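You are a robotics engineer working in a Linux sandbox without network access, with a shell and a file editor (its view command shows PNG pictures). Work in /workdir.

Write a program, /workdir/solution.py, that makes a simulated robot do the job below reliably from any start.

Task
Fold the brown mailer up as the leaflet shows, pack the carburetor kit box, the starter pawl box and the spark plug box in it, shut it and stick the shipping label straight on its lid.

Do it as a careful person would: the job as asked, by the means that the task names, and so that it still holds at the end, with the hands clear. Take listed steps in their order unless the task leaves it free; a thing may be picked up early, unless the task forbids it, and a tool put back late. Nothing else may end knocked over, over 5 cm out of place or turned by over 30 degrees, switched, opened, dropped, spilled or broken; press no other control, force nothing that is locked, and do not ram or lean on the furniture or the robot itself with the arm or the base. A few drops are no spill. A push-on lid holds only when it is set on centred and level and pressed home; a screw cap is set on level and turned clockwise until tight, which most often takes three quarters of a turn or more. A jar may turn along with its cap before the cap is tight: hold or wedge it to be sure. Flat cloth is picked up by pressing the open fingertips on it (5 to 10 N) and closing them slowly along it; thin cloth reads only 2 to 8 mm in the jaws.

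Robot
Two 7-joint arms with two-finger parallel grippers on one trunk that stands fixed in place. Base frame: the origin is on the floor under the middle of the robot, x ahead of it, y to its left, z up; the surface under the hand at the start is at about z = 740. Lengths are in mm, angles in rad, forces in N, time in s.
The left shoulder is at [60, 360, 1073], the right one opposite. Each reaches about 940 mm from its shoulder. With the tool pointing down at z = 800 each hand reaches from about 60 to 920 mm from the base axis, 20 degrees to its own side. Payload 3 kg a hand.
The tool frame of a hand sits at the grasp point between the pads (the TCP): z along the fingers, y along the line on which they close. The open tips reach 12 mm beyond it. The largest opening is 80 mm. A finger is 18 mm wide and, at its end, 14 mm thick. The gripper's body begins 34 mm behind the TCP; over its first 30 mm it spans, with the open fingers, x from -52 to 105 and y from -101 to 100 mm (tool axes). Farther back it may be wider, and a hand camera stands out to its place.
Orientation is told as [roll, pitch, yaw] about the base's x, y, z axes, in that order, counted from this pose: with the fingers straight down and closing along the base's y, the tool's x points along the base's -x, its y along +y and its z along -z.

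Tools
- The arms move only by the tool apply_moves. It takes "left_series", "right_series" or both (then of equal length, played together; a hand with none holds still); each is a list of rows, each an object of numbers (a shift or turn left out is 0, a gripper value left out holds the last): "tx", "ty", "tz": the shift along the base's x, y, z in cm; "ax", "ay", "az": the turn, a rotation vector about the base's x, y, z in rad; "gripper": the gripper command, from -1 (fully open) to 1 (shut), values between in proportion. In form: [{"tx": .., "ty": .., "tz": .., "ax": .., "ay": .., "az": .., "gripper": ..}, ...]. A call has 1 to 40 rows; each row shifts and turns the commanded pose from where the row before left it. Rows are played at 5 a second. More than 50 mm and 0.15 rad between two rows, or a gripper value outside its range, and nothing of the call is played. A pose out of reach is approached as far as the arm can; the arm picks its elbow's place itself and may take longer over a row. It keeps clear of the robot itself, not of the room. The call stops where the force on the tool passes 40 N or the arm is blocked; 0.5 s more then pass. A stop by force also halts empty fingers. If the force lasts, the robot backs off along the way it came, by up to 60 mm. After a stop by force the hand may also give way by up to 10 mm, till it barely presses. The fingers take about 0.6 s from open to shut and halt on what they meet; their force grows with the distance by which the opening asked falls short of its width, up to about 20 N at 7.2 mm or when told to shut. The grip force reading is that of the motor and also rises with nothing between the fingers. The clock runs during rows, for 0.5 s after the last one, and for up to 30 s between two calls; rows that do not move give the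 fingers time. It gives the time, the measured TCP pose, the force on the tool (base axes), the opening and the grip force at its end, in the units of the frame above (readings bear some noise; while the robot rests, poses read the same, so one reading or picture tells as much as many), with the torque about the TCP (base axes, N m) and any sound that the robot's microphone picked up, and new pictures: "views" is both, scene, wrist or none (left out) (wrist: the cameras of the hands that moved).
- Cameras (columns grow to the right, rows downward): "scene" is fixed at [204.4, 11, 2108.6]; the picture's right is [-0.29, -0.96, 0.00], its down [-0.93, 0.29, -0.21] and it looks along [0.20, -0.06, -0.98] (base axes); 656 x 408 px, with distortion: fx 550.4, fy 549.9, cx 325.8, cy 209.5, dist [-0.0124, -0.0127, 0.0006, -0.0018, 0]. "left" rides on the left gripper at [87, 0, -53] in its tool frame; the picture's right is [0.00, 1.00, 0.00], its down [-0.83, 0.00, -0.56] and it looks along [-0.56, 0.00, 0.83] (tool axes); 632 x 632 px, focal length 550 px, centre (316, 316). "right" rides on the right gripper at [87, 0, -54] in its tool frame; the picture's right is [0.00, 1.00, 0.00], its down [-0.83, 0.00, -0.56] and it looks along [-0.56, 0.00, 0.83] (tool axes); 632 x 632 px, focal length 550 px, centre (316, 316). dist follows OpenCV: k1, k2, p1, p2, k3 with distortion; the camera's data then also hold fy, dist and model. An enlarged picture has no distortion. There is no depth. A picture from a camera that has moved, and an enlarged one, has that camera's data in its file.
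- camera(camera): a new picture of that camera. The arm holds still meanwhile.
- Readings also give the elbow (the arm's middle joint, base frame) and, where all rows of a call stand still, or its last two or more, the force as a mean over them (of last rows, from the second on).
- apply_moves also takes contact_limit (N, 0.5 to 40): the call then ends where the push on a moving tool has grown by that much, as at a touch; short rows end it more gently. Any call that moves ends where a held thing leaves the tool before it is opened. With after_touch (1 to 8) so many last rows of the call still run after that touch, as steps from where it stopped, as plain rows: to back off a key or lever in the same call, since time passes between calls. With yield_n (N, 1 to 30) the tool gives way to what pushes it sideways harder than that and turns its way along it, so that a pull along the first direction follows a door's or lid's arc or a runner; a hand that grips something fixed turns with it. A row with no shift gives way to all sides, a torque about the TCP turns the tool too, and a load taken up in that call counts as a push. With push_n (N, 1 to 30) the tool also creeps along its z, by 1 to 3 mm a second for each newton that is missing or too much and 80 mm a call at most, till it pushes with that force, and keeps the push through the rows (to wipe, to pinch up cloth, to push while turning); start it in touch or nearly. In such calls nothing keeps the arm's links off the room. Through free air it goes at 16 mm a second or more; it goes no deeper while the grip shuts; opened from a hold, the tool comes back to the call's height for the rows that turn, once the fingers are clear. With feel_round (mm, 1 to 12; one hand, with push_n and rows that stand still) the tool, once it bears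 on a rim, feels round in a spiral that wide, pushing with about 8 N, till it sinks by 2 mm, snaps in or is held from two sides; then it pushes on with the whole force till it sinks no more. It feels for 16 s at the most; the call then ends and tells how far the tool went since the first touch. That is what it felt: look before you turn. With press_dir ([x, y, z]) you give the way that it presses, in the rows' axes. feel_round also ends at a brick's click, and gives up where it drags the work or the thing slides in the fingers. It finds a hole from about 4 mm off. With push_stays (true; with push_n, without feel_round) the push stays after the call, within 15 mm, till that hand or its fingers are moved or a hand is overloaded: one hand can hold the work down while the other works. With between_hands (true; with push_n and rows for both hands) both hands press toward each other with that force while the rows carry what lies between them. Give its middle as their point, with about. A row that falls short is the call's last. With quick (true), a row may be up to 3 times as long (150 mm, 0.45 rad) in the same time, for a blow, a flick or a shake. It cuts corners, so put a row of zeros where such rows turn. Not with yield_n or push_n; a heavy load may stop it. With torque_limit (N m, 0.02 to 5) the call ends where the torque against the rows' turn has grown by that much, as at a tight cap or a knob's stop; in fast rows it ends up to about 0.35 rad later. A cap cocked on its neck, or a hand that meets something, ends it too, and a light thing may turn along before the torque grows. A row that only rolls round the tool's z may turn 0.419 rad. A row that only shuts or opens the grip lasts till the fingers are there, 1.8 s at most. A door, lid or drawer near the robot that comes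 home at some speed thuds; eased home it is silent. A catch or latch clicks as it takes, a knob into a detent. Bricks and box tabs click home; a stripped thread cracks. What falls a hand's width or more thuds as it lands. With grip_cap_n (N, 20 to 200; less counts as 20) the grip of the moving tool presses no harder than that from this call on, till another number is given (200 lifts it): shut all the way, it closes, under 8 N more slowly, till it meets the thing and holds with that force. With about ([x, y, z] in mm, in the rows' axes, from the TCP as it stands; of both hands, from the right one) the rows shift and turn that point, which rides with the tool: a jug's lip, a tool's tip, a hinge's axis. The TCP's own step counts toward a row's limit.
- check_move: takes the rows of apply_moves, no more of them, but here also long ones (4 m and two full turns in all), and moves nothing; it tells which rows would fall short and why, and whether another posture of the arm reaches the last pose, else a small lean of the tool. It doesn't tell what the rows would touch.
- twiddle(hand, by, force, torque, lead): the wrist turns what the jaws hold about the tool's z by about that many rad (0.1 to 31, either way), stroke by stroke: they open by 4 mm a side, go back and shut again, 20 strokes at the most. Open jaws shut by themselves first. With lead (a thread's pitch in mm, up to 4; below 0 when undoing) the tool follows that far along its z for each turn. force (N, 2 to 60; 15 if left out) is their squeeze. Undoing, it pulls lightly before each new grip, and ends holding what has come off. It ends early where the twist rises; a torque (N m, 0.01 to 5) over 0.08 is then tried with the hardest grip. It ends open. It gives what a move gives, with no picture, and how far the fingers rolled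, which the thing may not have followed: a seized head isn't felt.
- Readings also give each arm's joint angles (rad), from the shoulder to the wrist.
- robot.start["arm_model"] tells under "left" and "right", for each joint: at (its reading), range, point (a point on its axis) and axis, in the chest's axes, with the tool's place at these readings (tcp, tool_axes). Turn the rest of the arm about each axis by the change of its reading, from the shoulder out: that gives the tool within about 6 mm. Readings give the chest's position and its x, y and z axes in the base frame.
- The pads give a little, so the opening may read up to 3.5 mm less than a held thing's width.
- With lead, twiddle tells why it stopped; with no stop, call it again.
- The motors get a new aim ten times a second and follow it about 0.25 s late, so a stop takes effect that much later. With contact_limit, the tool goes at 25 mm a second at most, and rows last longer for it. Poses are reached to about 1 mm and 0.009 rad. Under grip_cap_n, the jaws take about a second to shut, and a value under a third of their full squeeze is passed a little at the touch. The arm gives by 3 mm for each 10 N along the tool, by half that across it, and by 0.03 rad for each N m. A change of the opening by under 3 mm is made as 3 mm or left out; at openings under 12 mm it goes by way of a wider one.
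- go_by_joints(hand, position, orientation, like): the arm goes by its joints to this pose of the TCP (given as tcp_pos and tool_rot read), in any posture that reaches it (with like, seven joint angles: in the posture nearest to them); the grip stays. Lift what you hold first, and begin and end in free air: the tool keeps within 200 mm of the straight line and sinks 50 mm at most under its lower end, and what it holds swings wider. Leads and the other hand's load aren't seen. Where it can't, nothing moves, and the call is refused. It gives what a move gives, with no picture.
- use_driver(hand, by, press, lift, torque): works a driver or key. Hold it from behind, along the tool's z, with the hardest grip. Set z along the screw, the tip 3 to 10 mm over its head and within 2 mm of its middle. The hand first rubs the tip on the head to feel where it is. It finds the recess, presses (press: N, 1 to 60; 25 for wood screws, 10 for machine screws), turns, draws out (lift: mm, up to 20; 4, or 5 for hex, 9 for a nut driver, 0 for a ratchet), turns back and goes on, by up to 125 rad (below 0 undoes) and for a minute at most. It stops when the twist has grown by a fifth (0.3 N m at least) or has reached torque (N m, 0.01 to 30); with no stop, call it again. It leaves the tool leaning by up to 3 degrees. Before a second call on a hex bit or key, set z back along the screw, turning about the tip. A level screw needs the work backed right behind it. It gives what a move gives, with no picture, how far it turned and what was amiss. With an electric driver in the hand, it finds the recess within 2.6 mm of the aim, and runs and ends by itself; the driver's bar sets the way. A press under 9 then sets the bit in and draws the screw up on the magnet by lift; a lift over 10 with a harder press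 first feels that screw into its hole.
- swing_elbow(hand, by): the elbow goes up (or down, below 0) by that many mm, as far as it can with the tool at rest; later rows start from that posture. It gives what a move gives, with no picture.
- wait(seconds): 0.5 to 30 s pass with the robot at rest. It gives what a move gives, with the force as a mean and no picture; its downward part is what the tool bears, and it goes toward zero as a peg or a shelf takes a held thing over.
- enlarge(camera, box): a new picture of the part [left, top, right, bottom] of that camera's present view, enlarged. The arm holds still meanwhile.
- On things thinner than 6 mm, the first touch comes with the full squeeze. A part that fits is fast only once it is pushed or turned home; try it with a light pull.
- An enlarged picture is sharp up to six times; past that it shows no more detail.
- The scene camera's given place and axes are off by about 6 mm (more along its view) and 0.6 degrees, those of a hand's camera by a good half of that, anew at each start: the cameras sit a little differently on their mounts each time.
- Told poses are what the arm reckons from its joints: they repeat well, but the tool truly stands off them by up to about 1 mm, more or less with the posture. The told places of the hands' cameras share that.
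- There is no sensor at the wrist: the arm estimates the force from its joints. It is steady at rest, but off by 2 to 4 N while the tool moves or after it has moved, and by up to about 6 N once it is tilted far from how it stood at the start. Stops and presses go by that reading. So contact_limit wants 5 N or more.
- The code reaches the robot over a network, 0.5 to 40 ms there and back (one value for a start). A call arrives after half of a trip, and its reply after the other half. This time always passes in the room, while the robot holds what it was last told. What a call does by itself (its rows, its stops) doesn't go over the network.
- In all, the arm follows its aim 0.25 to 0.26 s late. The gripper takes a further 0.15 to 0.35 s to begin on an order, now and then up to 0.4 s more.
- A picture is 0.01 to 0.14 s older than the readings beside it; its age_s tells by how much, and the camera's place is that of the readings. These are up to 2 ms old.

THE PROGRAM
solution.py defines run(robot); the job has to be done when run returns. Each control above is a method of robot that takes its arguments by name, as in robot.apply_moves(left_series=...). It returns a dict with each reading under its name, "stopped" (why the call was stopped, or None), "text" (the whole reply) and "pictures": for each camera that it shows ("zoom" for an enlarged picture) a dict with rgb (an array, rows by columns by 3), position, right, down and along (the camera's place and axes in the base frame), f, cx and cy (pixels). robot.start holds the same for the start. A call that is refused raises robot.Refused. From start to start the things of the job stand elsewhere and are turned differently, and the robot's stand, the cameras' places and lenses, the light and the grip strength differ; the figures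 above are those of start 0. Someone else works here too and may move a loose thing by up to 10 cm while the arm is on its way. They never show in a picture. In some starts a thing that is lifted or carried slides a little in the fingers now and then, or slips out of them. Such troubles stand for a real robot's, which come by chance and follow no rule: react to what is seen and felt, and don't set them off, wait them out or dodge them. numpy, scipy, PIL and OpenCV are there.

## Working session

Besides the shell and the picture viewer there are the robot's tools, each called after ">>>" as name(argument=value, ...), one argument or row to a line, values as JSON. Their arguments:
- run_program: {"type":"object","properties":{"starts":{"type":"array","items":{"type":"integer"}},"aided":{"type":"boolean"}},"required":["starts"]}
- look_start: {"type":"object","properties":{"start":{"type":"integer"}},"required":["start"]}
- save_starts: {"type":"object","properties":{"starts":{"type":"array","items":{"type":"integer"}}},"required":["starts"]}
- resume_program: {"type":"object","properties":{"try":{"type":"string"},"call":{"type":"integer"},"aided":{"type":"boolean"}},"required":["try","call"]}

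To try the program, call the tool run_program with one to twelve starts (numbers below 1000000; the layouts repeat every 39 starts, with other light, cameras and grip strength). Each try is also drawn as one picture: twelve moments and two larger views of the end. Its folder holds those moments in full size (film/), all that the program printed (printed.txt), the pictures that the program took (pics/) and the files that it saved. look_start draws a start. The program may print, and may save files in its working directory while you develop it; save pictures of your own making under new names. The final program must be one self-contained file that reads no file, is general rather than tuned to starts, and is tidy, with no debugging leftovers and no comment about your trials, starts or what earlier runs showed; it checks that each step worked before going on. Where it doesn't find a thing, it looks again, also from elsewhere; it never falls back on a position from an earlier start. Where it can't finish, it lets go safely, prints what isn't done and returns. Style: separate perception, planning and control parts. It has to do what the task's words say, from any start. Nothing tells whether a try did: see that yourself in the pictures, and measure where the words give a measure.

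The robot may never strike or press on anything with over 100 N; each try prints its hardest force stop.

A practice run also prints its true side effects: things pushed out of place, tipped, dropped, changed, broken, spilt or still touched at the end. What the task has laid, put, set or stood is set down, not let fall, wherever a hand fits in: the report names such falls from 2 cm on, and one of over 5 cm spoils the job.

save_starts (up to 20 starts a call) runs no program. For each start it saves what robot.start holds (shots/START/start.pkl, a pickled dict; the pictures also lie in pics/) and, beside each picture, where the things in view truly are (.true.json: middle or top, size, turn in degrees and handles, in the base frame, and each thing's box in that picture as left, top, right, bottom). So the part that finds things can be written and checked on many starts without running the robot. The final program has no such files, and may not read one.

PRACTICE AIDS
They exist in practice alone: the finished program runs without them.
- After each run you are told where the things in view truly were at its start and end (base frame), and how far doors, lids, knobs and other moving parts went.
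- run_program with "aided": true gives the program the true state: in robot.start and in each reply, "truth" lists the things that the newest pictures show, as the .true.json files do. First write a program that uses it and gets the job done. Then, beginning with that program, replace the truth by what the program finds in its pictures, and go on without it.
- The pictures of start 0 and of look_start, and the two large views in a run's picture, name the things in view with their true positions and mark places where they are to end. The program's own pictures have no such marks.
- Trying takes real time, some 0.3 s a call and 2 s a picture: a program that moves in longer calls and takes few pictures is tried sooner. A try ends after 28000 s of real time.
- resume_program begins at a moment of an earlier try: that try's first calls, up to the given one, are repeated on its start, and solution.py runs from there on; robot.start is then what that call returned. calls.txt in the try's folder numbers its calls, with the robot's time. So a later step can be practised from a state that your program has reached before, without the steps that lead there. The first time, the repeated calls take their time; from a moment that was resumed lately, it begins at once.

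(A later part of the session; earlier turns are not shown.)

>>> resume_program(
  try="runs/016_start24",
  call=21,
  aided=true,
)

```text
start 24: the program ran to its end; ended at 307 s after 59 calls; force stops 1, the hardest at 41 N; side effects: po box is still touched; picture: runs/018_start24/film.png
truly, at the start (base frame, mm): brown mailer middle [501.0, -9.0, 741.0], turned -89.0 degrees; carburetor kit box middle [618.0, 336.0, 748.0], turned 94.0 degrees; brown mailer inside top [505.0, -9.0, 743.0], turned -89.0 degrees; starter pawl box middle [731.0, 319.0, 748.0], turned 43.0 degrees; spark plug box middle [448.0, 355.0, 751.0], turned -173.0 degrees; shipping label middle [490.0, -388.0, 815.0], turned -67.0 degrees; brown mailer right outer wall middle [504.0, -140.0, 741.0], turned to 0.0 degrees (shut 90.0, open 0.0); brown mailer right back ear middle [596.0, -130.0, 741.0], turned to 0.0 degrees (shut 90.0, open 0.0); brown mailer right wall top middle [505.0, -176.0, 741.0], turned to 0.0 degrees (shut 90.0, open 0.0); brown mailer left inner wall middle [496.0, 193.0, 741.0], turned to 0.0 degrees (shut 90.0, open 0.0); brown mailer right inner wall middle [505.0, -211.0, 741.0], turned to 0.0 degrees (shut 90.0, open 0.0); brown mailer back wall middle [595.0, -7.0, 741.0], turned to -0.0 degrees (shut 90.0, open 0.0); brown mailer left wall top middle [497.0, 158.0, 741.0], turned to 0.0 degrees (shut 90.0, open 0.0); brown mailer right lid wing middle [691.0, -116.0, 741.0], turned to 0.0 degrees (shut 90.0, open 0.0); brown mailer front wall middle [407.0, -11.0, 741.0], turned to 0.0 degrees (shut 90.0, open 0.0); brown mailer left outer wall middle [498.0, 122.0, 741.0], turned to 0.0 degrees (shut 90.0, open 0.0)
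truly, at the end (base frame, mm): brown mailer middle [479.0, -6.0, 741.0], turned -92.0 degrees; carburetor kit box middle [618.0, 336.0, 748.0], turned 94.0 degrees; brown mailer inside top [483.0, -6.0, 743.0], turned -92.0 degrees; starter pawl box middle [731.0, 319.0, 748.0], turned 43.0 degrees; spark plug box middle [448.0, 355.0, 751.0], turned -173.0 degrees; shipping label middle [490.0, -388.0, 815.0], turned -67.0 degrees; brown mailer back wall middle [573.0, -9.0, 742.0], turned to 0.0 degrees (shut 90.0, open 0.0); brown mailer front wall middle [391.0, -4.0, 759.0], turned to 32.5 degrees (shut 90.0, open 0.0); brown mailer left front ear middle [395.0, 119.0, 758.0], turned to -0.0 degrees (shut 90.0, open 0.0); brown mailer right outer wall middle [475.0, -137.0, 742.0], turned to 0.1 degrees (shut 90.0, open 0.0); brown mailer right back ear middle [568.0, -131.0, 742.0], turned to 0.3 degrees (shut 90.0, open 0.0); brown mailer right wall top middle [474.0, -173.0, 742.0], turned to -0.0 degrees (shut 90.0, open 0.0); brown mailer left outer wall middle [483.0, 125.0, 742.0], turned to 0.1 degrees (shut 90.0, open 0.0); brown mailer left back ear middle [576.0, 113.0, 742.0], turned to 0.0 degrees (shut 90.0, open 0.0); brown mailer right front ear middle [388.0, -126.0, 758.0], turned to 0.0 degrees (shut 90.0, open 0.0); brown mailer lid middle [666.0, -12.0, 742.0], turned to -0.0 degrees (shut 90.0, open 0.0)
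truly, parts that move: brown mailer right outer wall turns from 90 (shut) to 0 (open) degrees: 0 at the start, 0 to 0.8 on the way, 0.1 at the end; brown mailer right back ear turns from 90 (shut) to 0 (open) degrees: 0 at the start, 0 to 0.3 on the way, 0.3 at the end; brown mailer right wall top turns from 90 (shut) to 0 (open) degrees: 0 at the start, 0 to 0 on the way, -0 at the end; brown mailer left inner wall turns from 90 (shut) to 0 (open) degrees: 0 at the start, 0 to 0 on the way, 0 at the end; brown mailer right inner wall turns from 90 (shut) to 0 (open) degrees: 0 at the start, 0 to 0 on the way, -0 at the end; brown mailer back wall turns from 90 (shut) to 0 (open) degrees: -0 at the start, -0 to 12.3 on the way, 0 at the end; brown mailer left wall top turns from 90 (shut) to 0 (open) degrees: 0 at the start, 0 to 0 on the way, -0 at the end; brown mailer right lid wing turns from 90 (shut) to 0 (open) degrees: 0 at the start, 0 to 0 on the way, 0 at the end
 [ 1.2 -1.2  0.1] [ 0.  -0.2 -0.5] 44.8 [456.0, -5.0, 742.0]
90 tip [-40.9 -64.3  59.2] ang 60.0 [-4.3  0.6  1.4] [ 2.9 -0.8  2.2] 47.6 [478.0, -7.0, 744.0]
 held 10 tip [-40.9 -64.3  59.2] ang 60.0 [-3.8  0.3  1.1] [ 2.6 -0.8  2. ] 58.2 [478.0, -7.0, 744.0]
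   free tip [ -40.  -120.1   17.6] ang 32.6 [ 1.  -1.6  0.8] [ 0.5 -0.1 -0.4] 61.0 [478.0, -7.0, 742.0]
90 tip [-39.9 -63.5  58.1] ang 32.6 [ 1.2 -0.3  0.2] [ 0.1 -0.2 -0.4] 63.6 [478.0, -7.0, 742.0]
 held 30 tip [-40.  -63.5  58.1] ang 32.6 [ 1.  -0.5  0.3] [-0.1 -0.1 -0.6] 94.1 [478.0, -7.0, 741.0]
   free tip [ -40.6 -117.2   24.8] ang 32.6 [0.6 0.2 1.2] [ 0.   0.  -0.6] 96.7 [478.0, -7.0, 741.0]
90 tip [-40.3 -63.6  58.7] ang 32.6 [ 1.2 -1.4  0.6] [-0.3 -0.2 -0.3] 99.3 [478.0, -7.0, 742.0]
 held 60 tip [-40.3 -63.7  58.7] ang 32.6 [ 1.2 -1.4  0.7] [-0.3  0.  -0.6] 160.4 [478.0, -7.0, 741.0]
   free tip [ -40.3 -117.5   24.6] ang 32.6 [ 1.7 -1.2  1.3] [-0.3  0.1 -0.6] 163.0 [478.0, -7.0, 742.0]
110 tip [-40.8 -43.9  55.3] ang 32.6 [ 2.9 -0.9 -0.6] [-0.7  0.  -0.5] 166.2 [478.0, -7.0, 741.0]
   free tip [ -40.5 -117.3   23.9] ang 32.6 [ 2.1 -0.9  0.3] [-0.7  0.1 -0.4] 169.3 [478.0, -7.0, 742.0]
130 tip [-40.5 -26.6  45.3] ang 32.6 [0.8 0.1 1.4] [-0.8  0.  -0.3] 173.1 [478.0, -7.0, 741.0]
   free tip [ -40.7 -117.6   23.2] ang 32.6 [ 1.6 -1.5  1.4] [-1.5 -0.4  2.3] 177.0 [478.0, -7.0, 741.0]
150 tip [-40.7 -13.7  31.1] ang 32.6 [ 1.2 -0.2 -0.2] [-0.8  0.  -0.3] 181.3 [478.0, -7.0, 741.0]
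   free tip [ -40.7 -118.3   22.1] ang 32.6 [ 1.2 -0.6  1.4] [-0.9 -0.1 -0.2] 185.7 [478.0, -7.0, 741.0]
165 tip [-40.5  -7.1  17.3] ang 32.6 [ 2.2 -0.9  0.4] [-0.9 -0.1 -0.3] 190.5 [478.0, -7.0, 741.0]
   free tip [ -40.8 -118.5   22.9] ang 32.6 [ 0.3 -0.7  1.5] [-0.7  0.1 -0.7] 195.3 [479.0, -7.0, 741.0]
165 tip [-40.9  -7.4  17.1] ang 32.6 [ 1.3 -1.9  1.5] [-0.6  0.1 -0.8] 200.1 [479.0, -7.0, 741.0]
 held 30 tip [-41.   -7.5  17.2] ang 32.5 [ 1.4 -1.9  1.2] [-0.7 -0.1 -0.8] 230.6 [479.0, -7.0, 741.0]
   free tip [ -40.1 -118.    22.9] ang 32.5 [ 1.4 -1.2 -0.4] [-0.6 -0.2 -0.8] 235.4 [479.0, -7.0, 742.0]
175 tip [-39.6  -5.7  12.3] ang 32.5 [-0.1 -6.4 13.2] [-0.7 -0.1 -0.8] 240.6 [479.0, -7.0, 741.0]
   free tip [ -40.  -119.6   18.6] ang 32.5 [ 1.9 -1.1  1.6] [-0.3 -0.3 -0.9] 245.7 [479.0, -6.0, 741.0]
free later tip [ -40.1 -119.6   18.8] ang 32.5 [ 1.9 -1.2  1.7] [-0.4 -0.2 -0.6] 276.3 [479.0, -6.0, 741.0]
free later tip [ -40.1 -119.6   18.8] ang 32.5 [ 1.8 -1.3  1.7] [-0.3 -0.1 -0.7] 306.9 [479.0, -6.0, 741.0]
```

```bash
cd /workdir; ls; ls dev runs tools; cat dev/lib.py; cat mk.sh; cat dev/e2.py
```

```text
__pycache__
dev
mk.sh
pics
runs
shots
solution.py
start0
tools
v
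dev:
e1.py
e2.py
lib.py

runs:
002_start1
004_start4
005_start4
006_start24
007_start24
008_start24
009_start24
010_start24
011_start24
012_start24
013_start24
014_start24
015_start24
016_start24
017_start24
018_start24

tools:
pic.py
sheet.py
tab.py
import numpy as np, json, pickle, cv2
from scipy.spatial.transform import Rotation as Rot
np.set_printoptions(precision=1,suppress=True,linewidth=200)
R0=np.diag([-1.,1.,-1.])
Z=np.array([0,0,1.]);X=np.array([1.,0,0]);Y=np.array([0,1.,0])
rad=np.radians;deg=np.degrees
def A(*v): return np.array(v,float)
def unit(v): v=np.asarray(v,float); return v/np.linalg.norm(v)
def rot(axis,d): return Rot.from_rotvec(unit(axis)*rad(d)).as_matrix()
def down(yaw=0): return rot(Z,yaw)@R0
def frame(z,x):
    z=unit(z);x=unit(np.asarray(x,float)-z*np.dot(x,z));return np.c_[x,np.cross(z,x),z]
class Bot:
    def __init__(s,robot):
        s.r=robot;s.last=robot.start;s.cmd={};s.n=0;s.T={};s.note(robot.start)
        s.g={}
        for h in('left','right'): s.cmd[h]=s.pose(h)
    def note(s,r):
        s.last={**s.last,**r}
        for t in r.get('truth') or []: s.T[t['name'].replace('brown mailer ','')]=t
        return r
    def pose(s,h):
        return np.array(s.last[h+'_tcp_pos'],float),Rot.from_euler('xyz',s.last[h+'_tool_rot']).as_matrix()@R0
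    def force(s,h): return np.array(s.last[h+'_wrist_force'])
    def move(s,left=None,right=None,step=40,turn=.14,verbose=True,**kw):
        """each: list of (p,R,width) waypoints, equal count for both hands"""
        W={h:w for h,w in(('left',left),('right',right)) if w is not None}
        W={h:([w] if isinstance(w,tuple) else w) for h,w in W.items()}
        n=max(len(w) for w in W.values());rows={h:[] for h in W}
        cur={h:s.cmd[h] for h in W};tr={h:[] for h in W}
        for i in range(n):
            k=1;d={}
            for h,w in W.items():
                wp=w[min(i,len(w)-1)];p=cur[h][0] if wp[0] is None else np.array(wp[0],float);R=cur[h][1] if wp[1] is None else wp[1]
                dp=p-cur[h][0];dr=Rot.from_matrix(R@cur[h][1].T).as_rotvec()
                k=max(k,int(np.ceil(np.linalg.norm(dp)/step-1e-6)),int(np.ceil(np.linalg.norm(dr)/turn-1e-6)))
                d[h]=(dp,dr,wp[2] if len(wp)>2 else None,cur[h]);cur[h]=(p,R)
            for h,(dp,dr,g,c0) in d.items():
                for j in range(k):
                    row=dict(zip(('tx','ty','tz','ax','ay','az'),map(float,np.r_[dp/k/10,dr/k])))
                    if g is not None: row['gripper']=float(np.clip(1-g/40,-1,1))
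                    rows[h].append(row);tr[h].append((c0[0]+dp*(j+1)/k,Rot.from_rotvec(dr*(j+1)/k).as_matrix()@c0[1]))
        N=len(next(iter(rows.values())));views=kw.pop('views',None)
        for a in range(0,N,40):
            k2=dict(kw)
            if views and a+40>=N:k2['views']=views
            r=s.note(s.r.apply_moves(**{h+'_series':rows[h][a:a+40] for h in rows},**k2));s.n+=1
            for h in rows: s.cmd[h]=tr[h][min(a+40,N)-1]
            if r['stopped'] or 'out of reach' in r['text'] or any(k in kw for k in('push_n','yield_n')):
                for h in rows:s.cmd[h]=s.pose(h)
            if verbose or r['stopped']:s.show(W)
            if r['stopped'] or 'out of reach' in r['text']:break
        return r
    def show(s,hs=('left','right')):
        r=s.last
        ex=[l for l in r['text'].split('\n') if not l.startswith(('clock','left_','right_','chest','left joints','right joints','stopped','stops so far','hardest'))]
        print(f"#{s.n} t={r['clock']}",*[f"{h[0].upper()} p={s.pose(h)[0]} e={s.pose(h)[0]-s.cmd[h][0]} F={s.force(h)} w={r[h+'_grip_width']}" for h in hs],('STOP '+str(r['stopped'])[:90]) if r['stopped'] else '',*ex)
    def cam(s,c):
        s.n+=1;return s.note(s.r.camera(camera=c))['pictures'][c]
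    def zoom(s,c,box):
        s.n+=1;return s.note(s.r.enlarge(camera=c,box=[int(b) for b in box]))['pictures']['zoom']
    def angles(s):
        print('   ANG',{n:t['now'] for n,t in ((t['name'].replace('brown mailer ',''),t) for t in s.last.get('truth') or []) if 'now' in t},[(t['centre'],t['yaw'],t['tilt']) for t in s.last.get('truth') or [] if t['name']=='brown mailer'])
def project(c,P):
    P=np.asarray(P,float)-c['position'];z=P@np.array(c['along']);x=P@np.array(c['right'])/z;y=P@np.array(c['down'])/z
    if 'dist' in c:
        k1,k2,p1,p2,k3=c['dist'];r2=x*x+y*y;q=1+r2*(k1+r2*(k2+r2*k3))
        x,y=x*q+2*p1*x*y+p2*(r2+2*x*x),y*q+p1*(r2+2*y*y)+2*p2*x*y
    return np.stack([c['cx']+c['f']*x,c['cy']+c.get('fy',c['f'])*y],-1)

class Fr:
    def __init__(s,o,yaw): s.o=A(o[0],o[1],740);s.R=rot(Z,yaw);s.yaw=yaw
    def p(s,*v): return s.o+s.R@(A(*v) if len(v)==3 else np.asarray(v[0],float))
    def d(s,*v): return s.R@A(*v)
    def inv(s,p): return s.R.T@(p-s.o)
#!/bin/bash
cd /workdir; cat dev/lib.py "$@" > solution.py; python3 -m py_compile solution.py && echo ok
def run(robot):
    b=Bot(robot);b.cam('right');m=b.T['brown mailer'];F=Fr(m['centre'],m['yaw'])
    U=-40
    Rl=rot(F.d(1,0,0),30)@down(F.yaw+90)
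    tip=Rl@A(-9,0,12.2)
    def L(v,z): return (F.p(U,v,z)-tip,Rl,0)
    b.move(left=[(b.cmd['left'][0]+A(-40,0,0),None),(b.cmd['left'][0]+A(-40,60,90),None),L(-150,120)],verbose=0)
    Rr=rot(F.d(1,0,0),-25)@down(F.yaw+270)
    b.move(right=[(b.cmd['right'][0]+60*Z,None),(F.p(20,52,70),Rr,0),(F.p(20,52,22),Rr,0)],verbose=0)
    b.move(right=(F.p(20,52,10),None),step=5)
    def rep(z):
        b.T.pop('front wall',0);b.cam('right');print(z,'tip',F.inv(b.pose('left')[0]+tip),'ang',b.T.get('front wall',{}).get('now'),b.force('left'),b.force('right'),b.last['clock'],b.T['brown mailer']['centre'])
    def pa(a):
        if a<=55:
            r=64.6;return L(-61.7-r*np.cos(rad(a))-1.4*np.sin(rad(a))+6*.5,1+r*np.sin(rad(a))-6*.87)
        r=57;return L(-61.7-r*np.cos(rad(a))-1.4*np.sin(rad(a)),1.4+r*np.sin(rad(a))-1.4*np.cos(rad(a)))
    b.move(left=L(-140,25),verbose=0);rep('start')
    for top,hold in ((90,0),(90,10),(90,30),(90,60),(110,0),(130,0),(150,0),(165,0),(165,30),(175,0)):
        a0=b.T.get('front wall',{}).get('now',30)
        As=np.arange(top,a0-12,-7.)[::-1]
        b.move(left=[pa(a) for a in As],verbose=0);rep(top)
        if hold:
            for k in range(0,hold,30): b.note(b.r.wait(seconds=min(hold,30)))
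            rep(f' held {hold}')
        b.move(left=[pa(a) for a in As[::-1]],verbose=0);rep('   free')
    b.note(b.r.wait(seconds=30));rep('free later')
    b.note(b.r.wait(seconds=30));rep('free later')
```

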